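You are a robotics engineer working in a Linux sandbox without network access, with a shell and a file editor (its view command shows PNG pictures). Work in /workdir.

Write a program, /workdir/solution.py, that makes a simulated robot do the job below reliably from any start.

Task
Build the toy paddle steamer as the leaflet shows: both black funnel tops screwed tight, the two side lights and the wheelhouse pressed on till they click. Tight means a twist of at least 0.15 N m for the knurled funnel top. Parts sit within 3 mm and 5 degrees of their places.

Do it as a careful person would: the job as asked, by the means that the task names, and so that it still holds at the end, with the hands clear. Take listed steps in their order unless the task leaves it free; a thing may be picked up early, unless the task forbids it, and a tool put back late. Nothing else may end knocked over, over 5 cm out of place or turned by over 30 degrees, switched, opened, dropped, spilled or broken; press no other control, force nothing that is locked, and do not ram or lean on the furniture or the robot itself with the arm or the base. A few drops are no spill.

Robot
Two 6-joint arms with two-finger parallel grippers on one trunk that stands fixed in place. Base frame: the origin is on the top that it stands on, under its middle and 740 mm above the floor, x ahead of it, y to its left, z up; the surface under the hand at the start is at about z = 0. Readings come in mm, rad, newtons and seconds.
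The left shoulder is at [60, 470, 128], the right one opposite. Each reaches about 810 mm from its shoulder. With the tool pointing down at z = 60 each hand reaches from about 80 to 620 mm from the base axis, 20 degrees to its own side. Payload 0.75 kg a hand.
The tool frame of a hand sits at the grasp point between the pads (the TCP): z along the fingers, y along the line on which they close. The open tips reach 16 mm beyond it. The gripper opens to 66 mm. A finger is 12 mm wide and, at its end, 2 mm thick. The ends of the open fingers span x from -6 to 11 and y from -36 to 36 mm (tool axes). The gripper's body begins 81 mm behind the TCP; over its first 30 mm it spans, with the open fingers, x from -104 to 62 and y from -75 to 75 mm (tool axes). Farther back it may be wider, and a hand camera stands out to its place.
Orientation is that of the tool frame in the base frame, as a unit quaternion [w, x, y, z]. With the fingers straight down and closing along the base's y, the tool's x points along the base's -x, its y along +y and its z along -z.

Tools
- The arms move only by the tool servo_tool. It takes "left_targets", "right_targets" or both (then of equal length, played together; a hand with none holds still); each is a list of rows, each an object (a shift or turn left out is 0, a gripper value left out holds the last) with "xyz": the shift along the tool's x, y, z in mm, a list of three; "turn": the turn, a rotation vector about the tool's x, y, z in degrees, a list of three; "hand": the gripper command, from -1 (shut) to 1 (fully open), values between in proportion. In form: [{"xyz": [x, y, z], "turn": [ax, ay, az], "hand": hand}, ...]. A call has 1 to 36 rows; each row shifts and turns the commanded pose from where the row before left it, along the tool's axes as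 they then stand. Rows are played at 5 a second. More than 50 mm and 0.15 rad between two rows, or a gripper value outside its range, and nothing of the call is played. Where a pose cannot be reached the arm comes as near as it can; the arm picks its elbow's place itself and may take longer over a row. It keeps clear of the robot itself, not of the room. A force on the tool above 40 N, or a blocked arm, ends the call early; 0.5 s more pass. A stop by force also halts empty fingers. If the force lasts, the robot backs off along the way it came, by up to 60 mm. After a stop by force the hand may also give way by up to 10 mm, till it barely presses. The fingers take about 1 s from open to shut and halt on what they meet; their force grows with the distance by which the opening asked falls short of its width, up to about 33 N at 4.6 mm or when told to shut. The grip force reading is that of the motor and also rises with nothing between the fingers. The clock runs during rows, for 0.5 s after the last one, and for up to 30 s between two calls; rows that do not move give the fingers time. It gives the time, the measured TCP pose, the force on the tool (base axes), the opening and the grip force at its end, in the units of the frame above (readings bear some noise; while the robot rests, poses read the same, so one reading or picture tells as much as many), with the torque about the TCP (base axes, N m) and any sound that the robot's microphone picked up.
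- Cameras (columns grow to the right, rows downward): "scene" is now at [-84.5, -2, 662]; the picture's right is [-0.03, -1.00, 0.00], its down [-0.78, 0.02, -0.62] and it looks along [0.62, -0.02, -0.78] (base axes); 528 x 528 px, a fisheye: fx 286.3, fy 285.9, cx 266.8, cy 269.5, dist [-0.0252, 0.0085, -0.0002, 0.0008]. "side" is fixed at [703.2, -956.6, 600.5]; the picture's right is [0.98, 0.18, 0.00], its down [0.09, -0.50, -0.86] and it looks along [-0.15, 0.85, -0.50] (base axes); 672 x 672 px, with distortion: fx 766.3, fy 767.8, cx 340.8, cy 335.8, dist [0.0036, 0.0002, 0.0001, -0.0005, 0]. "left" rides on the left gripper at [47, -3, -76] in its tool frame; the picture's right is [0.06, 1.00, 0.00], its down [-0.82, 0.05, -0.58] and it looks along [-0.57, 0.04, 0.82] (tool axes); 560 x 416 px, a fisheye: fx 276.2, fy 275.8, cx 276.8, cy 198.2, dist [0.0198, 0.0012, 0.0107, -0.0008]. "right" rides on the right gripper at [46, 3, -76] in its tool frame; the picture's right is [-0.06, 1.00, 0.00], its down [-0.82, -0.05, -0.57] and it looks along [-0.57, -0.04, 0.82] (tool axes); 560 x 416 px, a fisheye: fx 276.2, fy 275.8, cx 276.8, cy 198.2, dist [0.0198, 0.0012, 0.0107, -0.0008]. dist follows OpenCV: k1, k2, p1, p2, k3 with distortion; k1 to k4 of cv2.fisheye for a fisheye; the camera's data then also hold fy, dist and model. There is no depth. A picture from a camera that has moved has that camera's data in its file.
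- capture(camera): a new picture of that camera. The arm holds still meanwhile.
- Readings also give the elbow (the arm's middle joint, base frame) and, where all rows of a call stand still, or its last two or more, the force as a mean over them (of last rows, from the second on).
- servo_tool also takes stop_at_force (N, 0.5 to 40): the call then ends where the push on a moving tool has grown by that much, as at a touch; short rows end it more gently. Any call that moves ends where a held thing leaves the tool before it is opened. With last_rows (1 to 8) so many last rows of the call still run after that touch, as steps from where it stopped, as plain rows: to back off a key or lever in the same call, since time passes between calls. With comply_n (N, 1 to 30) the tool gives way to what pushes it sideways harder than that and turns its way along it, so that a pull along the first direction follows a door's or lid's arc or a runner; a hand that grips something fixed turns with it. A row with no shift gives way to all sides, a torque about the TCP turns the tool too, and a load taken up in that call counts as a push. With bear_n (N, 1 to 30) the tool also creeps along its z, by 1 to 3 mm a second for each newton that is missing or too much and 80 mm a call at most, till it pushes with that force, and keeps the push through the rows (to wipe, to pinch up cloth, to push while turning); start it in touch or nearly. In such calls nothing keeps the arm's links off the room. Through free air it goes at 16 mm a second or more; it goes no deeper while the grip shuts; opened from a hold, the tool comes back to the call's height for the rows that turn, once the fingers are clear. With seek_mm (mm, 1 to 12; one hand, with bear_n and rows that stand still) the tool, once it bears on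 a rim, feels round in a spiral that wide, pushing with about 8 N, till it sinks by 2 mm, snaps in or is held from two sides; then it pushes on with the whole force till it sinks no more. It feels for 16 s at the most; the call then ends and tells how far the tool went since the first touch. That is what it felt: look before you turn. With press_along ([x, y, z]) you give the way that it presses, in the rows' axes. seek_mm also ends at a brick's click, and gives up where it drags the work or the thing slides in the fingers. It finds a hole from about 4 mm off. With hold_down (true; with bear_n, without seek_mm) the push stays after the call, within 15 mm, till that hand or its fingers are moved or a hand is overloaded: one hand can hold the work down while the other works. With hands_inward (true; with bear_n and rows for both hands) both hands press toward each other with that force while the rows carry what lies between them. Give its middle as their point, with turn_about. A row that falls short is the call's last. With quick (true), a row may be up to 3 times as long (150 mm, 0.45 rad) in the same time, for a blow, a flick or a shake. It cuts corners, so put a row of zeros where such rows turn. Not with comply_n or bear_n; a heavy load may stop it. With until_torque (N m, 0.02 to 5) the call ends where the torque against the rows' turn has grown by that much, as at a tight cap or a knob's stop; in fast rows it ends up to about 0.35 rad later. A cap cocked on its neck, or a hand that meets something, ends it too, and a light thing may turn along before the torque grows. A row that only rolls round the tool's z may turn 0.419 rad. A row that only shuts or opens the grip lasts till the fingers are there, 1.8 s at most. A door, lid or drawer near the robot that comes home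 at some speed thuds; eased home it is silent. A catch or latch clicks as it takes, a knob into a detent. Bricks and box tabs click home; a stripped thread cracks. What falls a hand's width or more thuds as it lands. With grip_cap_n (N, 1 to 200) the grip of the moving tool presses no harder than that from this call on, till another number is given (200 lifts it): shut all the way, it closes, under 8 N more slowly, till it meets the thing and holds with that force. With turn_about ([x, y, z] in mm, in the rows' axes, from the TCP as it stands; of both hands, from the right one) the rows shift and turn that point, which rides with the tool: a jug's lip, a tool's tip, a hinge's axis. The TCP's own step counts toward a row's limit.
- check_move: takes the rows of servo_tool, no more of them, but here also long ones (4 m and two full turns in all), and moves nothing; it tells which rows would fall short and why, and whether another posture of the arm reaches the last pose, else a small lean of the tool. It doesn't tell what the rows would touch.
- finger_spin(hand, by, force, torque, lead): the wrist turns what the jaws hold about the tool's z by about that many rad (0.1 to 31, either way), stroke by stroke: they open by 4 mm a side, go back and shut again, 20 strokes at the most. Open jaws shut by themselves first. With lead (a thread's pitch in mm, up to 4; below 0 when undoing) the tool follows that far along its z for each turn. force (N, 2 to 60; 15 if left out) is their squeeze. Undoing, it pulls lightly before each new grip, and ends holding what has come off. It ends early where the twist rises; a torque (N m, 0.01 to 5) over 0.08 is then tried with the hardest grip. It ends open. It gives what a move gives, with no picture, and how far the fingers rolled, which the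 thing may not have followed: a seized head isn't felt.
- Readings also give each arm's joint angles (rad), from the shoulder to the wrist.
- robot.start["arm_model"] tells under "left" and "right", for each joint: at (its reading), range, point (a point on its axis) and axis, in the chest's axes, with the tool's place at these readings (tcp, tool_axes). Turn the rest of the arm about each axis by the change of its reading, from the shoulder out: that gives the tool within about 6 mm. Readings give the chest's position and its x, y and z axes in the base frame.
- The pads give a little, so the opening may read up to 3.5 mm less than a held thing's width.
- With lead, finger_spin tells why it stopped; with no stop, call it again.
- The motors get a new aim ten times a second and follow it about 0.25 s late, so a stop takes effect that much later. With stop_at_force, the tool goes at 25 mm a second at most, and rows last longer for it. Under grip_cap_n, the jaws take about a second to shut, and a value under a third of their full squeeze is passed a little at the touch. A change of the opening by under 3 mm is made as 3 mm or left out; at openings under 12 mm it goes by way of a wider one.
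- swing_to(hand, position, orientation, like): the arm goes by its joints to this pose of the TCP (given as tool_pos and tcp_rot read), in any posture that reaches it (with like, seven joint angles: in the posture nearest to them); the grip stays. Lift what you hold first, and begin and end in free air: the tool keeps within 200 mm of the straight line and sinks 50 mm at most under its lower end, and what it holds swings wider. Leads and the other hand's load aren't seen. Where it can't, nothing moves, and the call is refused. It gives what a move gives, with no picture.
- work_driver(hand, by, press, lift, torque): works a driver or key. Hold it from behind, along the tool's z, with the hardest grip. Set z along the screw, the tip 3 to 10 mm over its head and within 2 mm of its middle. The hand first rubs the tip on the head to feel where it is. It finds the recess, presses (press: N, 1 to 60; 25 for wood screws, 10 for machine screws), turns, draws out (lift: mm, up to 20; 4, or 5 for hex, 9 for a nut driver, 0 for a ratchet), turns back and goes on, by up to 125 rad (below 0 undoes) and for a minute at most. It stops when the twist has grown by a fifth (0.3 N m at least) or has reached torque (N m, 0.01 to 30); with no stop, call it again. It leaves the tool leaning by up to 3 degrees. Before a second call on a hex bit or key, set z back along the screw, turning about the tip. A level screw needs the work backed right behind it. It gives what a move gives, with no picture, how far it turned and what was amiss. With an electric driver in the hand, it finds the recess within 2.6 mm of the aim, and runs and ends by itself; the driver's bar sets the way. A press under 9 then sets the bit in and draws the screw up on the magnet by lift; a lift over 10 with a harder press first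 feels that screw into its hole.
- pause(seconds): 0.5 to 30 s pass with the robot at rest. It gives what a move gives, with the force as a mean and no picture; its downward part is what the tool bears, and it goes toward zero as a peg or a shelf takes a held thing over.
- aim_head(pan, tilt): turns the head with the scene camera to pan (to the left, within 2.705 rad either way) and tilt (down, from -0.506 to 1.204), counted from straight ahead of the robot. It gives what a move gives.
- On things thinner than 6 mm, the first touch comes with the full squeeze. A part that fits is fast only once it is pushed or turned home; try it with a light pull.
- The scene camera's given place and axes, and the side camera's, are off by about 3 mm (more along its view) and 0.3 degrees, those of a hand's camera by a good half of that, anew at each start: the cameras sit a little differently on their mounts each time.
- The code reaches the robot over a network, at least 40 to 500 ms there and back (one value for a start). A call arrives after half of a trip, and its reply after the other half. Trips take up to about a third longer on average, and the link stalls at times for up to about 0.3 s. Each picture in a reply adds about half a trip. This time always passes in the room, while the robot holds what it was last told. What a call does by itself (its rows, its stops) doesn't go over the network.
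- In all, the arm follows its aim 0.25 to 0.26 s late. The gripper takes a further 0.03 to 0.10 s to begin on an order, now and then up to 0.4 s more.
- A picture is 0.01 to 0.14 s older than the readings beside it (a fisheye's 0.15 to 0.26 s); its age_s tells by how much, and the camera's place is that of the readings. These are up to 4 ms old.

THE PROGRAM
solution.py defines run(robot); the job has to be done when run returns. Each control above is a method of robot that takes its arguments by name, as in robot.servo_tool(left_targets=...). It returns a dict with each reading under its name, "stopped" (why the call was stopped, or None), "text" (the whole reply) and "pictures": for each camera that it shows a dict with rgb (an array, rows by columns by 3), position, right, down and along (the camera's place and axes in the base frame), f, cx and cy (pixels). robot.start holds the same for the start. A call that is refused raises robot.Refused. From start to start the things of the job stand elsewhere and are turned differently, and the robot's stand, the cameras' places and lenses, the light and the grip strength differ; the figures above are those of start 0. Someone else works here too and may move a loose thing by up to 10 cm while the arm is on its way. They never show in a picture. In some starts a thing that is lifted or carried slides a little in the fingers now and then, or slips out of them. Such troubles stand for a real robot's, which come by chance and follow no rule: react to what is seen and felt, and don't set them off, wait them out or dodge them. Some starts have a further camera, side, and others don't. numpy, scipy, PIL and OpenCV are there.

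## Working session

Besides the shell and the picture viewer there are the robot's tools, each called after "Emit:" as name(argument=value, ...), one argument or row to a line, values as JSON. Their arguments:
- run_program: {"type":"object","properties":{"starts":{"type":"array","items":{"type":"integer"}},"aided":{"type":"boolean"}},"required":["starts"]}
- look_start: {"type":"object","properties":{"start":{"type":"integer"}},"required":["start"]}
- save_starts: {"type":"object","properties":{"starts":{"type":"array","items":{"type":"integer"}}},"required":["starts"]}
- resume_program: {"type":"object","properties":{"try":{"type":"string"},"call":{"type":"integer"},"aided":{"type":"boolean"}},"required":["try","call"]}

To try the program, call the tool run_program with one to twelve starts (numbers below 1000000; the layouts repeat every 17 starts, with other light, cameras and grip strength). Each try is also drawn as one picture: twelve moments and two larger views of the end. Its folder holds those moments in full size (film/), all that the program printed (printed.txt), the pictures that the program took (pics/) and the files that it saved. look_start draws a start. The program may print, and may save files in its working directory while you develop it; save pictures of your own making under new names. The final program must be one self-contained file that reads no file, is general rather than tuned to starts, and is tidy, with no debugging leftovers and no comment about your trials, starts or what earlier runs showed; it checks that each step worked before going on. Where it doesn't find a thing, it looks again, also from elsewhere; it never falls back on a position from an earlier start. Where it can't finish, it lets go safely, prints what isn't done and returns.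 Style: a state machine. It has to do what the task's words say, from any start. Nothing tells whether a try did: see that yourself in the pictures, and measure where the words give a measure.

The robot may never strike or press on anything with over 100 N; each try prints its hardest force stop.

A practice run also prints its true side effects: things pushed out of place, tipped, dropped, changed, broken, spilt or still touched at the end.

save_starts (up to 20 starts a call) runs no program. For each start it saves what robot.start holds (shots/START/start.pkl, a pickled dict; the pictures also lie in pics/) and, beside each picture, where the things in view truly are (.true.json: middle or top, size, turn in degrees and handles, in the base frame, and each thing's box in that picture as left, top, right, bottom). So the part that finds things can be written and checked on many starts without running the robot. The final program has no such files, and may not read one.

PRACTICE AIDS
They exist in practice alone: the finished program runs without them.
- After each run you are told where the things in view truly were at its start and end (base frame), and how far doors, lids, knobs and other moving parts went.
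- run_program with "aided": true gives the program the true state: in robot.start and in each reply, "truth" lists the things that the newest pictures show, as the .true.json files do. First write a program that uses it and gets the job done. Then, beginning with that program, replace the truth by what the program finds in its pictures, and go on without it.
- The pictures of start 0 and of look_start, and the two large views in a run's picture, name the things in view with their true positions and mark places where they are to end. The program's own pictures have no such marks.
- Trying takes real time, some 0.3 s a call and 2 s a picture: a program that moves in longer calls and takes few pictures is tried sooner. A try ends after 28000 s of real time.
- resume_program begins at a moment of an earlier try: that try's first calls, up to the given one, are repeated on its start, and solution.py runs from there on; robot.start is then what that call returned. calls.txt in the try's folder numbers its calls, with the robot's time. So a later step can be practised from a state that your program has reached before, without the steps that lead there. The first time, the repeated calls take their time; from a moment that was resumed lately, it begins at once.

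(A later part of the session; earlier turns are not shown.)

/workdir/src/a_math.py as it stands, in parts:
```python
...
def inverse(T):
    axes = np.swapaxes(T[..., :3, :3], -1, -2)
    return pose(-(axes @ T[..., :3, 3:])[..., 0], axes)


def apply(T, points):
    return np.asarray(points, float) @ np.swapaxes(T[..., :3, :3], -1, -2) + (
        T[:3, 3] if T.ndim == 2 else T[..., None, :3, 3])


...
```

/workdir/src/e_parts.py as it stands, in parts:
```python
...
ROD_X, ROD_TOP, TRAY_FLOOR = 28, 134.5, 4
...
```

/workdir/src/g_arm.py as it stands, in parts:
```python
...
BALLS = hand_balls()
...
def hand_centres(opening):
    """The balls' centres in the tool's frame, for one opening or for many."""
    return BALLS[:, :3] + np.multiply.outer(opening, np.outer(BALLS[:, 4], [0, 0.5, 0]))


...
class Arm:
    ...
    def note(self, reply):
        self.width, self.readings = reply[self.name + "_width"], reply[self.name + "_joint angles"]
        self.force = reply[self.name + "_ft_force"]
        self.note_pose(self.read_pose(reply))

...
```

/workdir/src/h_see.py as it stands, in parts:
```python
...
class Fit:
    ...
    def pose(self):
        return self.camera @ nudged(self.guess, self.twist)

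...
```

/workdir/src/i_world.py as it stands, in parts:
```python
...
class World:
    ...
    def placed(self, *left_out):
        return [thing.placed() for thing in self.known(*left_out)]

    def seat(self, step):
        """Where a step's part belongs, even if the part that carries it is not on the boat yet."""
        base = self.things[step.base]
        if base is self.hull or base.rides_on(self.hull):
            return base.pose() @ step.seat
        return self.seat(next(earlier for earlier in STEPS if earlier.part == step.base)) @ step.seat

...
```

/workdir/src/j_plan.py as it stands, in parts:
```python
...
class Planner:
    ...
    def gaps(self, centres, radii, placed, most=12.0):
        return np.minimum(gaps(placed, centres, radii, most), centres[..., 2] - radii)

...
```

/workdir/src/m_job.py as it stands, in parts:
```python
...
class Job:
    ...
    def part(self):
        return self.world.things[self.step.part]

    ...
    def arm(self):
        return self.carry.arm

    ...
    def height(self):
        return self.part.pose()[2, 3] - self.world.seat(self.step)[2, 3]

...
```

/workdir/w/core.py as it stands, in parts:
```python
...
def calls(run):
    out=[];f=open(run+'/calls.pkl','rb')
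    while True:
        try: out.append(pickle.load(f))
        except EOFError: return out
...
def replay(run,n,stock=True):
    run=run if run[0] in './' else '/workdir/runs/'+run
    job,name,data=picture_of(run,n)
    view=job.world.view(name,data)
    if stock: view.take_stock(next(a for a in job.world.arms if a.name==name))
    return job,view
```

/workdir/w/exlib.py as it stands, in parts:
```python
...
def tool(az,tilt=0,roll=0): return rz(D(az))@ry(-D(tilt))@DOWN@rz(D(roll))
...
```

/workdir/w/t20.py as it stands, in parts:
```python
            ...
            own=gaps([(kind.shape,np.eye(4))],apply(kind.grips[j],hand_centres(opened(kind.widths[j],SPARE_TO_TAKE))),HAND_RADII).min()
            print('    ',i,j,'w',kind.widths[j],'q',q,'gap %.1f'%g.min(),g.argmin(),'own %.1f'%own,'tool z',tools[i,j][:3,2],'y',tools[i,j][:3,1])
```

```bash
cd /workdir/src; cat j_plan.py l_drive.py
```

```text
# ---------------------------------------------------------------------------
# Planning: postures, paths, grips and places to set things down
# ---------------------------------------------------------------------------

HAND_RADII = BALLS[:, 3] + np.interp(-BALLS[:, 2], (-5, 80), (0, 4))
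BODY_RADII = np.r_[HAND_RADII, LINK_RADII]
PARKED = solve(pose((300, 0, 110)) @ DOWN)
LIFT, DRAW_IN = np.array([0, -1, 0, 0, 1, 0]), np.array([0, -1, 1, 0, 0, 0])
ASCENTS, DETOURS = (0, 35, 70, 110, 160), np.array([(0, 0), (0.15, 0), (0, 0.35), (0.2, 0.5), (0.4, 0.8)])
SPARE_TO_TAKE, SPARE_TO_LEAVE = 10.0, 8.0
WORST_COST, RESTAGING_COST, SHUNNING_COST, BRUSHING_COST = 9.0, 3.5, 6.0, 100.0
RUN_UP, RAKES = 8.0, (25.0, 45.0, 70.0)


def opened(width, spare):
    return np.minimum(width + spare, FULL_OPENING)


def awkwardness(arm, q, care=0):
    """How little the arm likes these postures; infinite where it cannot take them.

    Work that needs care is best done upright, with no load on the soft roll joint of the forearm.
    """
    lean = np.arccos(np.clip(-chain(q + arm.joints.offset)[6][..., 2, 2], -1, 1))
    cost = ((np.maximum(0.8 - q[..., 2], 0) / 0.25) ** 2 + (0.6 + care) * q[..., 3] ** 2 + (q[..., 5] / 3) ** 2
            + (np.maximum(0.7 - q[..., 4], 0) / 0.3) ** 2 + (np.maximum(q[..., 4] - 1.9, 0) / 0.15) ** 2
            + (np.maximum(np.abs(q[..., 5]) - 2.6, 0) / 0.2) ** 2 + (1.8 + care / 2) * lean ** 2
            + (np.maximum(220 - wrist_reach(q), 0) / 35) ** 2)
    return np.where(arm.leeway(q) > 0, cost, np.inf)


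def crowding(gap):
    """The cost of the gaps that the balls of a hand leave; no move is planned that would brush against something."""
    graze = np.maximum(0.8 - gap.min(-1), 0)
    cost = np.minimum(0.25 * np.exp(-np.maximum(gap, 0) / 2.5).sum(-1), 4) + 3 * graze + BRUSHING_COST * (graze > 2)
    return np.where(graze < 4.5, cost, np.inf)


def densely(corners, spacing=7.0):
    """Postures along straight lines between the corners, about so many mm apart."""
    legs = [np.linspace(a, b, 2 + int(norm((b - a) * (600, 600, 400, 250, 250, 120)) / spacing))[1:]
            for a, b in zip(corners, corners[1:])]
    return np.vstack([corners[0]] + legs)


def ascent(arm, q, height):
    """Postures that raise the tool straight up, and lean it outward where the arm would not reach."""
    T = arm.frames(q)[2]
    axis = unit(np.cross(T[:3, 3] - arm.shoulder[:3, 3], UP))
    heights, leans = np.meshgrid(np.linspace(0, height, 1 + int(np.ceil(height / 15))), np.arange(0, 1, 0.02), indexing="ij")
    options = arm.angles(nudged(T, np.concatenate([heights[..., None] * UP, leans[..., None] * axis], -1)))
    able = options[..., 2] > min(0.7, q[2]) - 0.01
    postures = options[np.arange(len(options)), able.argmax(1)]
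    return np.vstack([q, postures[(arm.leeway(postures) > 0) & able.any(1)]])


class Carry:
    """How to take a thing, and where to set it down on the way if it cannot go straight to its seat."""

    def __init__(self, arm, thing, costs, onward, stop=None):
        total = costs + onward
        same, number = np.unravel_index(total.argmin(), total.shape)
        self.arm, self.thing, self.stop, self.cost = arm, thing, stop, total.min()
        self.grip, self.width = thing.kind.same[same] @ thing.kind.grips[number], thing.kind.widths[number]


class Planner:
    """Chooses the cheapest moves.

    It shuns tool poses at which a grip has failed; when restless, it also blurs the costs to find other moves.
    """

    def __init__(self, world):
        self.world = world
        self.shunned, self.restless, self.random = [], 0, np.random.default_rng(0)

    def balls(self, arm, q, opening):
        return np.concatenate([apply(arm.frames(q)[2], hand_centres(opening)), arm.link_centres(q)], -2)

    def gaps(self, centres, radii, placed, most=12.0):
        return np.minimum(gaps(placed, centres, radii, most), centres[..., 2] - radii)

    def rate(self, arm, stages, widths, spare, placed, care=0):
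        """The cost of each of many moves through the stages; they grip at the first, and look from the last."""
        q = arm.angles(np.array(stages))
        cost = awkwardness(arm, q, care).max(0)
        able = cost < WORST_COST
        q, widths = q[:, able], np.broadcast_to(widths, cost.shape)[able]
        closing = [self.balls(arm, q[:1], opened(widths, share * spare)) for share in (0, 0.5)]
        centres = np.concatenate([self.balls(arm, q, opened(widths, spare))] + closing)
        cost[able] += crowding(self.gaps(centres, BODY_RADII, placed).min(0))
        for T in self.shunned:
            unlike = np.abs(inverse(T) @ stages[0] - np.eye(4))
            cost += SHUNNING_COST * (unlike[..., 2, 2] < 0.04) * (unlike[..., 0, 1] < 0.2) * (unlike[..., :3, 3].max(-1) < 10)
        sight = apply(stages[-1][able], np.linspace(arm.mount[:3, 3], TIP, 10)[:-1])
        cost[able] += 0.2 * (12 - np.maximum(gaps(placed, sight, 0, 12.0).min(-1), 0))
        return np.where(able, cost + self.restless * self.random.random(cost.shape) ** 0.3, np.inf)

    def rate_visits(self, arm, thing, tools, widths, spare, rise, care):
        """The cost of backing off from each tool pose, and of rising from it."""
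        stages = [tools, backed(tools, 20), backed(tools, thing.kind.hover), raised(tools, rise / 2), raised(tools, rise)]
        return self.rate(arm, stages, widths, spare, self.world.placed(thing), care)

    def grip_costs(self, arm, thing, T, spare, rise, care=0, tilt=np.eye(4)):
        """The costs of a thing's grips when it is at a pose, for each of its poses that look the same."""
        kind = thing.kind
        own = gaps([(kind.shape, np.eye(4))], apply(kind.grips, hand_centres(opened(kind.widths, spare))), HAND_RADII)
        tools = (T @ kind.same @ tilt)[:, None] @ kind.grips
        costs = self.rate_visits(arm, thing, tools, kind.widths, spare, rise, care)
        return costs + np.where(own.min(1) > 1, kind.dislikes / 2, np.inf)

    def rise(self, thing):
        """How far a thing has to be lifted to be clear of whatever it lies in."""
        heights = np.arange(0, 150, 5.0)
        points = apply(raised(thing.pose(), heights), thing.kind.probes)
        near = gaps(self.world.placed(thing), points, 0).min(1) < 9
        return max(25.0, heights[near].max(initial=0) + 5)

    def seat_costs(self, arm, step):
        """The least cost of seating a step's part, for each of its grips."""
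        thing, seat = self.world.things[step.part], self.world.seat(step)
        costs = np.min([self.grip_costs(arm, thing, raised(seat, drop), SPARE_TO_LEAVE, step.slide + 12 - drop, step.care).min(0)
                        + drop / 8 for drop in {0, step.drop / 2, step.drop}], 0)
        return np.where((thing.kind.grips[:, 2, 2] < -0.999) | (step.fastening != SCREWED), costs, np.inf)

    def stops(self, thing):
        """Poses in which a thing could be set down for a new grip, near either arm and between them.

        They keep well within the table, which is at least as wide as the arms' feet are apart.
        """
        x, y = grid(np.arange(330, 620, 20), np.arange(-520, 521, 20))
        reach = np.array([np.hypot(x - arm.shoulder[0, 3], y - arm.shoulder[1, 3]) for arm in self.world.arms])
        way = np.hypot(x - thing.pose()[0, 3], y - thing.pose()[1, 3])
        found = []
        for rest in thing.kind.rests:
            for yaw in [0] if thing.kind.round and rest[2, 2] > 0.5 else rad(np.arange(0, 360, 45)):
                poses = pose(np.c_[x, y, 0 * x]) @ turn(2, yaw) @ rest
                probes = thing.kind.probes[::1 + len(thing.kind.probes) // 25]
                room = gaps(self.world.placed(thing), apply(poses, probes), 0, 60.0).min(1)
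                for unhandy in (*np.abs(reach - 400), reach.max(0)):
                    cost = np.where(room > 20, 0.3 * unhandy + 0.05 * way - room, np.inf)
                    found += [poses[cost.argmin()]] * bool(cost.min() < np.inf)
        return found

    def carry(self, step):
        """The first leg of the cheapest way to bring a step's part to its seat; None if there is none."""
        arms, thing = self.world.arms, self.world.things[step.part]
        here = [self.grip_costs(arm, thing, thing.pose(), SPARE_TO_TAKE, self.rise(thing)) for arm in arms]
        seat = np.array([self.seat_costs(arm, step) for arm in arms])
        options = [Carry(arm, thing, here[n], seat[n]) for n, arm in enumerate(arms)]
        stands_alone = thing.kind != MAST and thing.parent is None
        if min(option.cost for option in options) > RESTAGING_COST + 1 and seat.min() < BRUSHING_COST and stands_alone:
            stops = self.stops(thing)
            leaving = np.array([[np.min([self.grip_costs(arm, thing, stop, SPARE_TO_LEAVE, 25, 0, tilt).min(0) + cost
                                         for tilt, cost in thing.kind.landings(stop)], 0) for arm in arms] for stop in stops])
            taking = np.array([[self.grip_costs(arm, thing, stop, SPARE_TO_TAKE, 25).min(0) for arm in arms] for stop in stops])
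            onward = (taking + seat).min((1, 2))
            onward = np.minimum(onward, ((taking[:, None] + leaving).min((2, 3)) + onward).min(1) + RESTAGING_COST)
            options += [Carry(arm, thing, here[n], leaving[k, n] + onward[k] + RESTAGING_COST, stop)
                        for k, stop in enumerate(stops) for n, arm in enumerate(arms)]
        best = min(options, key=lambda option: option.cost)
        return best if best.cost < BRUSHING_COST else None

    def raking(self, thing):
        """An arm, a tool pose from which its shut fingertips sweep a thing to where it can be gripped, and the sweep."""
        arms, placed = self.world.arms, self.world.placed(thing)
        points, middle = (apply(thing.pose(), own) for own in (thing.kind.probes, thing.kind.shape.centre))
        swing, lean, bite = grid(rad([-30, 0, 30]), rad(np.arange(0, 56, 9)), (4, 8, 12))
        best = BRUSHING_COST, None, None, None
        for bearing, length in zip(*grid(rad(np.arange(0, 360, 20)), RAKES)):
            way = turn(2, bearing)[:3, 0]
            room = gaps(placed, apply(pose(np.outer(np.linspace(5, length, 8), way) + 2 * UP), points), 0).min(1)
            if room.min() < -1:
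                continue
            swept = pose(length * way) @ thing.pose()
            grip = min(self.grip_costs(arm, thing, swept, SPARE_TO_TAKE, 25).min() for arm in arms)
            behind = ((middle - points) @ way).max() + RUN_UP
            tips = middle - behind * way + np.outer(points[:, 2].max() - middle[2] - bite, UP)
            for arm in arms:
                out = middle - arm.shoulder[:3, 3]
                starts = pose(tips) @ turn(2, heading(out) + swing) @ turn(1, -lean) @ DOWN @ pose(-TIP - (4, 0, 0))
                sweep = [pose(far * way - 1.5 * UP) @ starts for far in np.r_[0:18:3, np.linspace(18, RUN_UP + length, 4)]]
                cost = self.rate(arm, [starts, raised(starts, 35)], 0, 0, self.world.placed()) + self.rate(arm, sweep, 0, 0, placed)
                cost += min(grip, 20) + 2 * way @ unit(out) - room[-1] / 6 + length / 25 - bite / 3
                if cost.min() < best[0]:
                    best = cost.min(), arm, starts[cost.argmin()], (RUN_UP + length) * way
        return best[1:]

    def placings(self, arm, goals, rise, care):
        """Of goals for the held thing, each a pose, a tilt from it and a cost, the few that suit the hand best."""
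        thing = arm.held
        options = [(T @ same, tilt, cost) for T, tilt, cost in goals for same in thing.kind.same]
        poses, tilts, costs = map(np.array, zip(*options))
        costs = costs + self.rate_visits(arm, thing, poses @ tilts @ inverse(thing.local), arm.width, SPARE_TO_LEAVE, rise, care)
        return [(poses[k], tilts[k]) for k in np.argsort(costs)[:6] if costs[k] < np.inf]

    def viewpoint(self, point, distance, tried=(), arms=None):
        """An arm and a tool pose for a clear look at a point, unlike the camera places already tried."""
        best = np.inf, None, None
        placed = self.world.placed()
        for arm in arms or self.world.arms:
            swing, lean, far = grid(rad(np.arange(-60, 61, 20)), rad(np.arange(0, 56, 9)), distance * np.array([1, 1.3]))
            azimuth = heading(point - arm.shoulder[:3, 3]) + swing
            tools = backed(pose(point) @ turn(2, azimuth) @ turn(1, -lean) @ DOWN, far)
            q = arm.angles(tools)
            eyes = (tools @ arm.camera.local)[:, :3, 3]
            cost = awkwardness(arm, q) + far / distance + np.where(eyes[:, 0] > 150, 0, np.inf)
            cost += np.where(self.gaps(self.balls(arm, q, FULL_OPENING), BODY_RADII, placed, 25.0).min(1) > 20, 0, np.inf)
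            for eye in tried:
                cost += 4 * np.exp(-(np.linalg.norm(eyes - eye, axis=1) / 70) ** 2)
            for k in np.flatnonzero(cost < np.inf):
                sight = point - eyes[k]
                cost[k] += 3 * (Hits(placed, eyes[k], unit(sight)[None]).depth[0] < norm(sight) - 40)
            if cost.min() < best[0]:
                best = cost.min(), arm, tools[cost.argmin()]
        return best[1:]

    def peek(self, arm, over):
        """A tool pose near one over the boat, from which the held part hides less of the boat."""
        world, thing = self.world, arm.held
        shift, spin = grid(np.arange(-80, 81, 20.0), np.arange(-0.9, 1, 0.3))
        twists = np.c_[np.outer(shift, world.hull.pose()[:3, 1]), np.outer(spin, UP)]
        stages = [nudged(over, share * twists) for share in (0.5, 1)]
        placed = world.placed(thing)
        cost = 0.3 * self.rate(arm, stages, arm.width, 0, placed) + np.abs(shift) / 150 + np.abs(spin) / 3
        room = gaps(placed, apply(np.array(stages) @ thing.local, thing.kind.probes), 0).min((0, 2))
        points = apply(inverse(stages[-1] @ arm.mount) @ world.hull.pose(), HULL.probes)
        rays = unit(points).reshape(-1, 3)
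        near = [(shape, inverse(arm.camera.pose()) @ T) for shape, T in [thing.placed()] + arm.placed()[-2:]]
        shown = (Hits(near, np.zeros(3), rays).body < 0) & (rays[:, 2] > 0.7) & (np.abs(rays[:, 1]) < 0.62)
        worth = (shown.reshape(len(shift), -1) / (points ** 2).sum(2)).sum(1)
        return stages[-1][np.where(room > 6, cost - np.log(worth + 1e-6), np.inf).argmin()]

    def path(self, arm, goal, opening):
        """Postures, one for each row, that take an arm and its load to a goal; slow where it is tight."""
        world = self.world
        load = [arm.held] if arm.held else []
        placed = world.placed(*load) + world.other(arm).placed()
        floor = 40 if world.things["mast"].found else 100
        radii = np.r_[BODY_RADII, np.full(sum(len(thing.kind.probes) for thing in load), 2.0)]
        lowest = np.where(radii > 30, 0, radii + floor)
        best = -np.inf, None
        for up, down, detour in sorted(zip(*grid(ASCENTS, ASCENTS, range(len(DETOURS)))), key=lambda k: np.dot(k, (1, 1, 60))):
            up, down = (densely(ascent(arm, q, height)) for q, height in ((arm.q, up), (goal, down)))
            aside = np.clip(np.array([up[-1], down[-1]]) + DETOURS[detour] @ [LIFT, DRAW_IN], LOWEST - 0.05, HIGHEST)
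            q = np.vstack([up, densely([up[-1], *aside, down[-1]]), down[::-1]])
            if wrist_reach(q).min() < min(100, *wrist_reach(q[[0, -1]])):
                continue
            tools = arm.frames(q)[2]
            centres = np.concatenate([self.balls(arm, q, opening)]
                                     + [apply(tools @ thing.local, thing.kind.probes) for thing in load], 1)
            clear = gaps(placed, centres, radii, 60.0).min(1)
            gap = np.minimum(clear, (centres[..., 2] - lowest).min(1))
            steps = np.linalg.norm(np.diff(centres, axis=0), axis=2).max(1)
            way = np.r_[0, np.cumsum(steps)]
            needed = np.minimum(18, np.minimum(gap[0] + 0.15 * way, gap[-1] + 0.15 * (way[-1] - way)) - 2.5)
            upright = np.r_[:len(up), -len(down):0]
            needed[upright] = np.minimum(needed[upright], 4)
            margin = (gap - needed).min()
            if margin > best[0] and clear.min() > min(3, clear[0], clear[-1]) - 2.5:
                best = margin, q, tools, steps / (9 + 0.6 * np.maximum(gap[1:], 0))
            if best[0] >= 0:
                break
        if best[0] < -12:
            return None
        _, q, tools, rows = best
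        turns = np.linalg.norm(rotvec(tools[1:, :3, :3] @ np.swapaxes(tools[:-1, :3, :3], 1, 2)), axis=1)
        clock = np.r_[0, np.cumsum(np.maximum(rows, turns / 0.125) + 1e-6)]
        ticks = np.linspace(0, clock[-1], 2 + int(clock[-1]))[1:]
        return np.array([np.interp(ticks, clock, angles) for angles in q.T]).T


# ---------------------------------------------------------------------------
# Moving an arm whose joints sag and stick
# ---------------------------------------------------------------------------

MOST_ROWS = 36
LIGHT_GRIP, FULL_GRIP = 16, 200
SNUG_TWIST, TIGHT_TWIST = 0.09, 0.22
RUB_STROKE, LANDING_FORCE = 3.5, 13


class Setback(Exception):
    """Something did not go as planned; the job takes stock and tries again."""


class NoPath(Setback):
    pass


def play(q):
    """How far each joint may stay behind its aim before it moves; more where it bears more."""
    reach = np.linalg.norm(chain(q)[6][..., :2, 3], axis=-1)
    return (np.multiply.outer(np.maximum(reach - 300, 0), [0, 0.0275, 0.013, 0, 0, 0]) + [5.7, 6, 4.5, 1.5, 1.5, 2.5]) / 1000


def sag(q):
    """How far the aim has to lead the joints for the arm's own weight."""
    return play(q) * [0, -1, -1, 0, 0, 0] + [0, -0.007, -0.0045, 0, 0.001, 0]


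def rows_through(aims):
    """Rows for servo_tool that lead through joint angles, split where they would be too long."""
    poses = chain(aims)[6]
    rows = []
    for k, move in enumerate(inverse(poses[:-1]) @ poses[1:]):
        count = 1 + int(max(norm(move[:3, 3]) / 47, norm(rotvec(move[:3, :3])) / 0.14))
        part = chain(np.linspace(aims[k], aims[k + 1], count + 1))[6]
        rows += [{"xyz": T[:3, 3].tolist(), "turn": np.degrees(rotvec(T[:3, :3])).tolist()}
                 for T in inverse(part[:-1]) @ part[1:]]
    return rows


class Drive:
    """Commands one arm. A joint follows its aim with a bias, and with some play on each change of direction."""

    def __init__(self, robot, world, arm):
        self.robot, self.world, self.arm = robot, world, arm
        self.aim, self.bias, self.edge = arm.q, np.zeros(6), np.zeros(6)
        self.heard, self.drags = "", []

    def call(self, control, **arguments):
        try:
            reply = getattr(self.robot, control)(**arguments)
        except self.robot.Refused as refusal:
            raise Setback(str(refusal))
        for arm in self.world.arms:
            arm.note(reply)
        self.heard += str(reply.get("heard", ""))
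        return reply

    def clicked(self):
        return "snap" in self.heard or "click" in self.heard

    def servo(self, rows, **options):
        """Plays rows; the aim is lost where they are stopped or fall short."""
        for first in range(0, len(rows), MOST_ROWS):
            reply = self.call("servo_tool", **{self.arm.name + "_targets": rows[first:first + MOST_ROWS]}, **options)
            if reply["stopped"] or "out of reach" in reply["text"]:
                self.fix_aim()
                if reply["stopped"] or len(rows) > 4:
                    raise Setback(reply["stopped"] or "out of reach")
        return reply

    def command(self, aims, opening=None, **options):
        rows = rows_through(np.vstack([self.aim, aims]))
        if opening is not None:
            rows[0]["hand"] = 2 * float(opening) / FULL_OPENING - 1
        self.aim = aims[-1]
        self.servo(rows, **options)

    def fingers(self, opening, force=FULL_GRIP):
        self.servo([{"hand": 2 * float(opening) / FULL_OPENING - 1}], grip_cap_n=force)

    def roll(self, angle):
        """Rolls the hand about its own axis, and tells by how much the twist exceeds that of free turning."""
        count = 1 + int(abs(angle) / 0.35)
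        self.aim = self.aim + np.r_[np.zeros(5), angle]
        self.edge[5] = np.sign(angle)
        reply = self.servo([{"turn": [0, 0, float(np.degrees(angle / count))]}] * count)
        twist = -np.dot(reply[self.arm.name + "_torque"], self.arm.tool.pose()[:3, 2])
        excess = twist - np.median(self.drags or twist)
        if angle > 0 and excess < SNUG_TWIST:
            self.drags.append(twist)
        return excess

    def lead(self, q):
        return q + sag(q) + self.bias + self.edge * play(q)

    def learn_bias(self, gain):
        error = self.aim - self.lead(self.arm.q)
        if np.abs(error).max() > 0.07:
            self.fix_aim()
        else:
            self.bias = np.clip(self.bias + gain * error, -0.045, 0.045)

    def fix_aim(self):
        """Sets the arm's aim outright, to stay where it is; rows only ever shift the aim."""
        self.aim, self.edge = self.arm.q, np.zeros(6)
        aim = self.lead(self.arm.q)
        T = self.arm.shoulder @ chain(aim)[6]
        x, y, z, w = Rotation.from_matrix(T[:3, :3]).as_quat().tolist()
        with suppress(Setback):
            self.call("swing_to", hand=self.arm.name, position=T[:3, 3].tolist(), orientation=[w, x, y, z],
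                      like=self.arm.readings)
            self.aim = aim

    def travel(self, path, opening=None):
        """Goes through free air along postures, one for each row."""
        moves = np.diff(np.vstack([self.arm.q, path]), axis=0)
        edges = np.clip(moves / 0.02, -0.7, 0.7)
        self.edge = edges[-1]
        self.command(path + sag(path) + self.bias + edges * play(path), opening)
        self.learn_bias(0.3)

    def slide(self, T, pace=8.0, opening=None, free=True, **options):
        """Moves the tool in a straight line to a pose, by so many mm a row, as far as the arm reaches."""
        arm = self.arm
        start = arm.tool.pose()
        twist = difference(T, start)
        shares = np.linspace(0, 1, 2 + int(max(norm(twist[:3]), 100 * norm(twist[3:])) / pace))[1:]
        path = arm.angles(nudged(start, np.outer(shares, twist)))
        able = (arm.leeway(path) > min(arm.leeway(arm.q), 0) - 0.05) & (np.abs(path - arm.q).max(1) < 1.5)
        path = path[np.logical_and.accumulate(able)] if able[0] else arm.q[None]
        change = path[-1] - arm.q
        self.edge = np.where(np.abs(change) > 0.2 * play(arm.q), np.sign(change), self.edge)
        self.command(self.lead(path), opening, **options)
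        if free and arm.force[2] > LANDING_FORCE and arm.tool.pose()[2, 3] > T[2, 3] + 5:
            self.fix_aim()
            raise Setback("the hand has landed on something")
        if free:
            self.learn_bias(0.5)

    def miss(self, T, point):
        """How far a point that rides with the tool is from its place at a pose; sideways counts most."""
        now = self.arm.tool.pose()
        off = apply(T, point) - apply(now, point)
        return max(norm(off[:2]), abs(off[2]) / 3, 35 * norm(difference(T, now)[3:]))

    def settle(self, T, tolerance, point=TIP, tries=6):
        """Corrects the tool's pose till it is within a tolerance; the wrist alone makes the finest moves."""
        arm = self.arm
        for attempt in range(tries):
            if self.miss(T, point) < tolerance * (1 + 0.12 * attempt):
                break
            now = arm.tool.pose()
            off = apply(T, point) - apply(now, point)
            wrist = self.jacobian(apply(now, point))[:, 3:5]
            turns = np.linalg.solve(wrist[:2].T @ wrist[:2] + 400 * np.eye(2), wrist[:2].T @ off[:2])
            twist = wrist @ turns
            rest = max(norm(off[:2] - twist[:2]), abs(off[2] - twist[2]) / 3,
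                       35 * norm(difference(T, now)[3:] - twist[3:]))
            if rest < 0.85 * tolerance:
                self.command((self.aim + np.r_[0, 0, 0, turns, 0])[None])
            else:
                self.slide(T)

    def jacobian(self, point):
        """How each joint moves a point that rides with the tool."""
        arm = self.arm
        frames = [pose(-point) @ arm.base.local @ T for T in chain(arm.q + arm.joints.offset)]
        return joint_twists(frames)

    def give(self):
        """By how many mm the tool yields to one newton from below."""
        return (self.jacobian(self.arm.tool.pose()[:3, 3])[2] ** 2 / STIFFNESS).sum()

    def push(self, point, force, rows=2):
        """Leans straight down on a point of whatever the hand touches, by aiming each joint past its place."""
        q = self.arm.q
        strain = -force * self.jacobian(point)[2] / STIFFNESS
        self.edge = np.where(np.abs(strain) > 0.2 * play(q), np.sign(strain), 0)
        self.command(np.linspace(self.aim, self.lead(q) + strain, rows + 1)[1:])

    def rub(self, point, aside):
        """Rubs a point to and fro with the wrist, while the soft forearm draws it so many mm aside."""
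        levers = np.linalg.norm(self.jacobian(point)[:3, 3:5], axis=0)
        turns = np.c_[np.full(12, aside), RUB_STROKE * np.sin(np.arange(1, 13) * np.pi / 2 - np.pi / 4)] / levers
        self.command(self.aim + np.pad(turns, ((0, 1), (3, 1))))
```

```bash
cd /workdir/w; cat core.py; cat dev.py | head -150; ls ../runs/032_start67 | grep -v "^v\|^w" | head -30
```

```text
import glob,os
for _f in sorted(glob.glob('/workdir/src/[a-z]_*.py'))+['/workdir/w/dev.py']:
    exec(compile(open(_f).read(),os.path.basename(_f),'exec'))
np.set_printoptions(precision=2,suppress=True,linewidth=200)
VERBOSE=[False]
def dlog(*a):
    if VERBOSE[0]: print(*a)
def load(f):
    return load_job(zlib.decompress(open(f,'rb').read()),None)[0]
def calls(run):
    out=[];f=open(run+'/calls.pkl','rb')
    while True:
        try: out.append(pickle.load(f))
        except EOFError: return out
import json
def picture_of(run,n):
    job,_,c,_=load_job(zlib.decompress(open(f'{run}/w{n:03d}.pkl','rb').read()),None)
    cs=[x for x in calls(run) if x[0]>c]
    cap=next(x for x in cs if x[1]=='capture');name=cap[2]['camera'];data=dict(cap[3]['pictures'][name])
    for x in cs:
        if x is cap: break
        for a in job.world.arms: a.note(x[3])
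    js=[f for f in sorted(glob.glob(f'{run}/pics/*_{name}.json')) if np.allclose(json.load(open(f))['position'],data['position'],atol=.06)]
    same=[x for x in calls(run) if x[1]=='capture' and x[2]['camera']==name and np.allclose(x[3]['pictures'][name]['position'],data['position'],atol=.06)]
    k=[x[0] for x in same].index(cap[0])
    data['rgb']=cv2.imread(js[k-len(same)][:-5]+'.png')[:,:,::-1].copy()
    return job,name,data
def replay(run,n,stock=True):
    run=run if run[0] in './' else '/workdir/runs/'+run
    job,name,data=picture_of(run,n)
    view=job.world.view(name,data)
    if stock: view.take_stock(next(a for a in job.world.arms if a.name==name))
    return job,view


# ======================= development layer =======================
import base64, io, os, pickle, sys, time, traceback, zlib
np.set_printoptions(precision=1, suppress=True, linewidth=220)
DEV = dict(calls=0, t=0.0, log=[], pics=0, states=0, F=dict(left=0, right=0))
def dlog(*a):
    with open("dev.txt", "a") as f:
        print("[%d %.0f]" % (DEV["calls"], DEV["t"]), *a, file=f)
def shared_objects():
    out = {}
    for name, kind in THINGS.items():
        out["k" + name] = kind
    for n, step in enumerate(STEPS):
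        out["s%d" % n] = step
    return out
class DevPickler(pickle.Pickler):
    def __init__(self, f):
        super().__init__(f); self.ids = {id(v): k for k, v in shared_objects().items()}
    def persistent_id(self, o):
        if isinstance(o, Spy): return "robot"
        return self.ids.get(id(o))
    def reducer_override(self, o):
        if isinstance(o, type) and globals().get(o.__name__) is o and o.__module__ == Job.__module__:
            return (eval, ("__import__('builtins').DEVNS[%r]" % o.__name__,))
        return NotImplemented
class DevUnpickler(pickle.Unpickler):
    def __init__(self, f, robot):
        super().__init__(f); self.robot = robot
    def persistent_load(self, k):
        return self.robot if k == "robot" else shared_objects()[k]
import builtins
builtins.DEVNS = globals()
def dump_job(job, state):
    f = io.BytesIO(); DevPickler(f).dump((job, state, DEV["calls"], DEV["pics"])); return f.getvalue()
def load_job(data, robot):
    return DevUnpickler(io.BytesIO(data), robot).load()
class Spy:
    def __init__(self, robot):
        self.robot, self.start, self.Refused = robot, robot.start, robot.Refused
    def __getattr__(self, name):
        def call(**k):
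            r = getattr(self.robot, name)(**k)
            DEV["calls"] += 1; DEV["t"] = r.get("t", DEV["t"])
            if "left_ft_force" in r: DEV["F"] = {h: np.array(r[h + "_ft_force"]) for h in ("left", "right")}
            light = {a: b for a, b in r.items() if a != "pictures"}
            if name == "capture":
                light["pictures"] = {c: {a: b for a, b in p.items() if a != "rgb"} for c, p in r["pictures"].items()}
            with open("calls.pkl", "ab") as f: pickle.dump((DEV["calls"], name, k, light), f)
            odd = [l for l in r["text"].split("\n") if any(w in l.lower() for w in ("sound", "reach", "click", "thud", "heard", "short"))]
            if r.get("stopped") or odd or name == "finger_spin": dlog("   !!", name, r.get("stopped"), odd if name != "finger_spin" else r["text"][:260].replace("\n", "|"))
            return r
        return call
def draw(view, k=2):
    im = cv2.resize((np.clip(view.picture.rgb, 0, 1)[:, :, ::-1] * 255).astype(np.uint8), None, fx=k, fy=k, interpolation=cv2.INTER_CUBIC)
    for th, f in view.fits.items():
        if not f.count: continue
        for p, dd, ww in zip(f.outline.pixels, f.misfit, f.sure):
            cv2.circle(im, tuple(int(round(v * k + (k - 1) / 2)) for v in p), 1, (0, 0, 255) if ww == 0 else (0, 255, 0) if abs(dd) < .8 else (255, 0, 255), -1)
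        p = f.outline.pixels.mean(0) * k
        cv2.putText(im, f'{th.name[:9]} {f.score:.2f}', (int(p[0]) + 8, int(p[1])), 0, .45, (0, 255, 255) if f.good else (0, 0, 255), 1, cv2.LINE_AA)
    return im
def brief(view):
    return " ".join(f'{th.name.replace(" ", "")[:7]}:{f.score:.2f}{"" if f.good else "!"}' for th, f in view.fits.items() if f.count)
def wrap_method(cls, name, after, before=None):
    old = getattr(cls, name)
    def new(self, *a, **k):
        pre = before(self, *a, **k) if before else None
        out = old(self, *a, **k)
        after(self, out, pre, *a, **k)
        return out
    new.__name__ = name
    setattr(cls, name, new)
def after_look(job, view, pre, arm):
    DEV["pics"] += 1
    cv2.imwrite("v%03d.jpg" % DEV["pics"], draw(view), [cv2.IMWRITE_JPEG_QUALITY, 88])
    now = {t.name for t in job.world.known()}
    dlog("  look v%03d" % DEV["pics"], arm.name, brief(view), *(["+%s" % sorted(now - pre)] if now - pre else []), *(["-%s" % sorted(pre - now)] if pre - now else []))
def before_look(job, arm):
    open("w%03d.pkl" % (DEV["pics"] + 1), "wb").write(zlib.compress(dump_job(job, "look"), 1))
    return {t.name for t in job.world.known()}
wrap_method(Job, "look", after_look, before_look)
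def off(drive, T):
    return apply(drive.arm.tool.pose(), TIP) - apply(T, TIP)
wrap_method(Drive, "slide", lambda d, o, p, T, *a, **k: dlog("    slide", d.arm.name[0], "by", -p, "off", off(d, T), "ang %.0f" % (1000 * norm(difference(T, d.arm.tool.pose())[3:])), "F", DEV["F"][d.arm.name], *([] if k.get("free", True) else ["touch"])), lambda d, T, *a, **k: off(d, T))
wrap_method(Drive, "travel", lambda d, o, p, path, *a, **k: dlog("    travel", d.arm.name[0], len(path), "at", d.arm.tool.pose()[:3, 3].round(), "q", (d.arm.q * 100).round().astype(int), "off", off(d, d.arm.frames(path[-1])[2]), "bias", (d.bias * 1000).round().astype(int)))
wrap_method(Drive, "push", lambda d, o, p, pt, f, *a, **k: dlog("    push", f, "moved", d.arm.tool.pose()[:3, 3] - p, "F", DEV["F"][d.arm.name]), lambda d, *a, **k: d.arm.tool.pose()[:3, 3])
wrap_method(Drive, "fix_aim", lambda d, o, p: dlog("    fix_aim"))
wrap_method(Planner, "peek", lambda s, T, p, arm, over: dlog("  peek", difference(T, over) * (1, 1, 1, 57, 57, 57)))
wrap_method(Drive, "roll", lambda d, o, p, a: dlog("    roll %.2f -> %.2f q6 %.2f w %.1f" % (a, o, d.arm.q[5], d.arm.width), "base %.2f" % np.median(d.drags or 0), DEV["F"][d.arm.name], d.arm.tool.pose()[:3, 3]))
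wrap_method(Drive, "fingers", lambda d, o, p, w, *a: dlog("    fingers", round(float(w), 1), "->", d.arm.width))
def say_carry(c):
    if c is None: return "None"
    T = c.thing.pose() @ c.grip
    return f"{c.thing.name} {c.arm.name} cost {c.cost:.1f} lean {np.degrees(np.arccos(-T[2, 2])):.0f} griptilt {np.degrees(np.arccos(np.clip(-c.grip[2, 2], -1, 1))):.0f} w {c.width} at {T[:3, 3].round()} stop {None if c.stop is None else (c.stop[:3, 3].round(), c.stop[:3, 2].round(1))}"
wrap_method(Planner, "carry", lambda s, c, p, step: dlog("  plan", say_carry(c), "%.1fs" % (time.process_time() - p)), lambda *a: time.process_time())
def stations(course):
    return None if course is None else (len(course), [np.r_[T[:2, 3], np.degrees(heading(T[:3, 0]))].round() for T in course[[0, -1]]])
def ends(c): return None if c is None else (len(c), [(v * (1, 1, 57.3)).round() for v in c[[0, -1]]])
wrap_method(Harbour, "course", lambda s, c, p, steps, h: c[0] < s.costs(s.now[None], steps)[0] and dlog("  course", h, ends(c[1]), "cost %.1f now %.1f" % (c[0], s.costs(s.now[None], steps)[0]), "%.1fs" % (time.process_time() - p)), lambda *a: time.process_time())
wrap_method(Harbour, "towing", lambda s, c, p, *a: dlog("  towing", say_carry(c[0]), ends(c[1])))
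wrap_method(View, "reconsider", lambda s, c, p, th: c and dlog("  FLIPPED", th.name))
def seat_errors(job):
    out = []
    for step in STEPS:
        th = job.world.things[step.part]
        if th.rides_on(job.world.hull):
            seat = job.world.seat(step)
            out.append((step.part, job.world.hull.pose()[:3, :3].T @ (th.pose()[:3, 3] - seat[:3, 3]), round(float(np.degrees(between(th.pose()[:3, 2], seat[:3, 2]))), 1)))
    return out
def dev_run(job, state):
    began = time.time()
    while state:
        name = state.__name__
        DEV["states"] += 1
        open("s%04d_%s.pkl" % (DEV["calls"], name), "wb").write(zlib.compress(dump_job(job, name), 1))
        dlog(name.upper(), job.todo[0].part if job.todo else "", "try %.1f" % job.tries, "h %.1f" % job.height() if job.todo else "", station(job.world.hull.pose()) * (1, 1, 57.3))
        if dev_stop(job, name): break
        try:
            state = state()
        except Setback as e:
            dlog("SETBACK", e); print("setback", DEV["calls"], name, job.todo[0].part if job.todo else "", str(e)[:70])
            state = job.recover
        pass
    dlog("END", seat_errors(job))
    print("t %.0f calls %d pics %d real %.0f left %d" % (DEV["t"], DEV["calls"], DEV["pics"], time.time() - began, len(job.todo)))
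def dev_stop(job, name):
    return False
RESUME = None
def run(robot):
    spy = Spy(robot)
    try:
        if RESUME:
            job, name, DEV["calls"], DEV["pics"] = load_job(zlib.decompress(base64.b64decode(RESUME[min(RESUME, key=lambda t: abs(t - robot.start["t"]))])), spy)
            job.setbacks = 0; job.stalled = getattr(job, "stalled", False); job.planner.shunned = getattr(job.planner, "shunned", [])
            for d in job.drives.values(): d.drags = getattr(d, "drags", [])
            for arm in job.world.arms:
                if arm.name + "_width" in robot.start: arm.note(robot.start)
        else:
            job, name = Job(spy), "survey"
        dev_run(job, getattr(job, name))
    except Exception:
        dlog(traceback.format_exc()); print(traceback.format_exc()[-600:])
wrap_method(Drive, "settle", lambda d, o, p, T, tol, point=TIP, *a, **k: dlog("    settled", tol, "in", DEV["calls"] - p, "off", apply(d.arm.tool.pose(), point) - apply(T, point), "ang %.0f" % (1000 * norm(difference(T, d.arm.tool.pose())[3:]))), lambda *a, **k: DEV["calls"])
wrap_method(Job, "lower", lambda j, o, p, rim, end: dlog("  lower from %.1f to %.1f" % (rim, end), o, "h %.1f" % j.height(), "xy", (j.part.pose() - j.world.seat(j.step))[:2, 3]))
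wrap_method(View, "hunt", lambda v, o, p, th: dlog("  hunt", th.name, v.saw(th), station(th.pose())))
def say_seat(w, out, pre, step):
    th, seat = w.things[step.part], w.seat(step)
    dlog("  seated", out, w.hull.pose()[:3, :3].T @ (th.pose()[:3, 3] - seat[:3, 3]), round(float(np.degrees(between(th.pose()[:3, 2], seat[:3, 2]))), 1))
wrap_method(World, "seated", say_seat)
calls.pkl
calls.txt
dev.txt
film
film.png
pics
printed.txt
s0000_survey.pkl
s0099_choose.pkl
s0099_tow.pkl
s0115_choose.pkl
s0115_inspect.pkl
s0118_take.pkl
s0128_insert.pkl
s0167_release.pkl
s0169_verify.pkl
s0182_choose.pkl
s0212_inspect.pkl
s0215_take.pkl
s0218_choose.pkl
s0218_recover.pkl
s0308_inspect.pkl
s0311_take.pkl
s0314_choose.pkl
s0314_inspect.pkl
s0314_recover.pkl
s0318_choose.pkl
s0379_tow.pkl
s0394_choose.pkl
s0440_inspect.pkl
```

```bash
cd /workdir/w; cat > t52.py <<'E'
from core import *
import sys
run='/workdir/runs/'+sys.argv[1];n=int(sys.argv[2]);a,b=int(sys.argv[3]),int(sys.argv[4])
job,view=replay(run,n)
w=job.world;arm=job.arm
for c in calls(run):
    if a<=c[0]<=b and c[1]!='capture':
        for x in w.arms: x.note(c[3])
        T=inverse(arm.tool.pose())@w.hull.pose()
        tops=[apply(T,(s*ROD_X,0,ROD_TOP)) for s in (-1,1)]
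        g=gaps([w.hull.placed()],apply(arm.tool.pose(),hand_centres(arm.width)),BALLS[:,3])
        k=g.argmin()
        print(c[0],'tops',tops[0].round(),tops[1].round(),'gap %.1f'%g.min(),BALLS[k,:3].round(),'h %.1f'%job.height(),(job.part.pose()-w.seat(job.step))[:2,3].round(1),'F',arm.force,'w',arm.width)
E
python t52.py 032_start67 34 134 153;python t52.py 032_start67 36 158 169
```

```text
135 tops [ 49.  -1. -42.] [ -5.  -1. -59.] gap 12.8 [-10. -13. -29.] h 16.4 [-0.  1.] F [13.3, 5.6, 0.6] w 26.5
136 tops [ 49.   0. -45.] [ -4.  -0. -61.] gap 13.4 [-10. -13. -29.] h 13.9 [-0.6  0.1] F [12.7, 7.0, -1.4] w 26.5
137 tops [ 50.  -0. -46.] [ -4.  -0. -63.] gap 13.3 [-10. -13. -29.] h 12.5 [0.  0.2] F [16.2, 7.6, -0.6] w 26.5
138 tops [ 49.   1. -43.] [ -5.  -0. -60.] gap 13.5 [-10.  13. -29.] h 15.3 [-1.2 -0.1] F [3.4, 0.3, -4.0] w 26.5
139 tops [ 48.  -0. -41.] [ -5.  -1. -58.] gap 12.5 [-10. -13. -29.] h 17.5 [0.4 0.9] F [-4.6, -3.5, -5.6] w 26.5
140 tops [ 50.  -0. -40.] [ -3.  -1. -57.] gap 12.6 [ -8. -10. -19.] h 17.7 [ 2.1 -0.6] F [11.9, 5.5, 0.8] w 26.5
141 tops [ 51.   0. -43.] [ -3.   0. -60.] gap 13.2 [ -8.  10. -19.] h 14.7 [ 0.7 -0.8] F [9.1, 3.3, -0.6] w 26.5
142 tops [ 51.  -1. -46.] [ -3.  -1. -63.] gap 12.8 [-10. -13. -29.] h 12.3 [0.9 0.5] F [5.7, 1.9, 11.7] w 26.5
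143 tops [ 49.  -1. -47.] [ -4.  -1. -64.] gap 12.9 [-10. -13. -29.] h 11.7 [0.  0.7] F [5.2, 3.7, 11.8] w 26.5
144 tops [ 49.  -0. -48.] [ -5.  -0. -64.] gap 13.6 [-10. -13. -29.] h 11.2 [-0.7  0.2] F [7.7, 5.3, 14.3] w 26.5
145 tops [ 48.  -1. -50.] [ -6.  -1. -66.] gap 12.3 [-12. -12. -94.] h 9.7 [-2.2  2.6] F [3.1, 2.9, 10.1] w 26.5
146 tops [ 48.  -1. -54.] [ -5.  -2. -71.] gap 7.3 [-12. -12. -94.] h 5.0 [-3.   4.8] F [6.6, 4.8, 12.4] w 26.5
147 tops [ 47.  -1. -55.] [ -6.  -2. -71.] gap 7.2 [-12. -12. -94.] h 4.9 [-2.8  4.5] F [4.1, 2.8, 12.5] w 26.5
148 tops [ 47.  -0. -55.] [ -7.  -1. -72.] gap 7.4 [-12. -12. -94.] h 4.7 [-3.7  3.2] F [1.7, 2.3, 10.8] w 26.5
149 tops [ 47.  -0. -55.] [ -6.  -1. -72.] gap 7.3 [-12. -12. -94.] h 4.6 [-3.8  3.6] F [-1.1, -0.9, 12.3] w 26.5
150 tops [ 46.  -0. -56.] [ -7.  -1. -72.] gap 7.0 [-12. -12. -94.] h 4.4 [-3.5  3.1] F [-7.3, -3.4, 9.5] w 26.5
151 tops [ 46.  -0. -56.] [ -7.  -2. -72.] gap 6.9 [-12. -12. -94.] h 4.3 [-3.4  3.2] F [-4.8, -1.1, 9.6] w 26.5
152 tops [ 47.  -1. -56.] [ -6.  -1. -72.] gap 6.9 [-12. -12. -94.] h 4.3 [-2.9  4. ] F [-2.5, -0.2, 10.0] w 26.5
153 tops [ 46.  -1. -49.] [ -8.  -2. -65.] gap 13.0 [-12. -12. -94.] h 10.9 [-2.3  3.3] F [-2.8, -1.9, -3.8] w 26.5
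159 tops [ 70.   0. -25.] [ 26.   0. -60.] gap 11.8 [ -6.  -8. -10.] h 11.0 [ 1.4 -0.3] F [-9.2, -4.4, 5.4] w 26.5
160 tops [ 70.   0. -24.] [ 27.   0. -59.] gap 11.8 [ -6.  -8. -10.] h 11.1 [ 1.4 -0.2] F [-9.8, -3.9, 5.9] w 26.5
161 tops [ 70.   0. -24.] [ 27.   0. -59.] gap 11.7 [ -6.  -8. -10.] h 11.1 [ 1.4 -0. ] F [-7.7, -5.1, 8.5] w 26.5
162 tops [ 70.   0. -25.] [ 26.   0. -60.] gap 11.8 [ -6.  -8. -10.] h 10.7 [0.8 0.5] F [2.4, -1.0, 12.6] w 26.5
163 tops [ 68.  -1. -35.] [ 24.  -2. -71.] gap 9.7 [  8. -12. -94.] h 3.8 [-6.5  6. ] F [-4.1, -0.9, 8.6] w 26.5
164 tops [ 72.  -0. -31.] [ 28.  -1. -66.] gap 12.1 [ -8. -10. -19.] h 4.6 [-0.7  0.3] F [-11.0, -1.9, -1.2] w 26.5
165 tops [ 73.  -1. -31.] [ 29.  -1. -66.] gap 11.8 [ -8. -10. -19.] h 4.4 [-0.5  0.7] F [11.8, 5.6, 1.1] w 26.5
166 tops [ 73.   0. -33.] [ 30.  -0. -68.] gap 12.2 [ -8. -10. -19.] h 2.3 [-2.3  1.5] F [-0.5, 1.4, 10.9] w 26.5
167 tops [ 73.   0. -34.] [ 29.  -1. -69.] gap 12.1 [ -8. -10. -19.] h 2.1 [-2.1  1.1] F [-7.9, 1.4, 13.8] w 26.5
168 tops [ 85.   2. -44.] [ 40.   1. -78.] gap -0.1 [ 52.   0. -84.] h -12.6 [-1.7 -7.3] F [1.0, 1.8, 6.9] w 36.5
169 tops [ 92.   3. -22.] [ 48.   2. -57.] gap 7.0 [-2.  2. 11.] h 0.3 [ 11.5 -20.2] F [-20.7, -5.2, -0.3] w 36.5
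```

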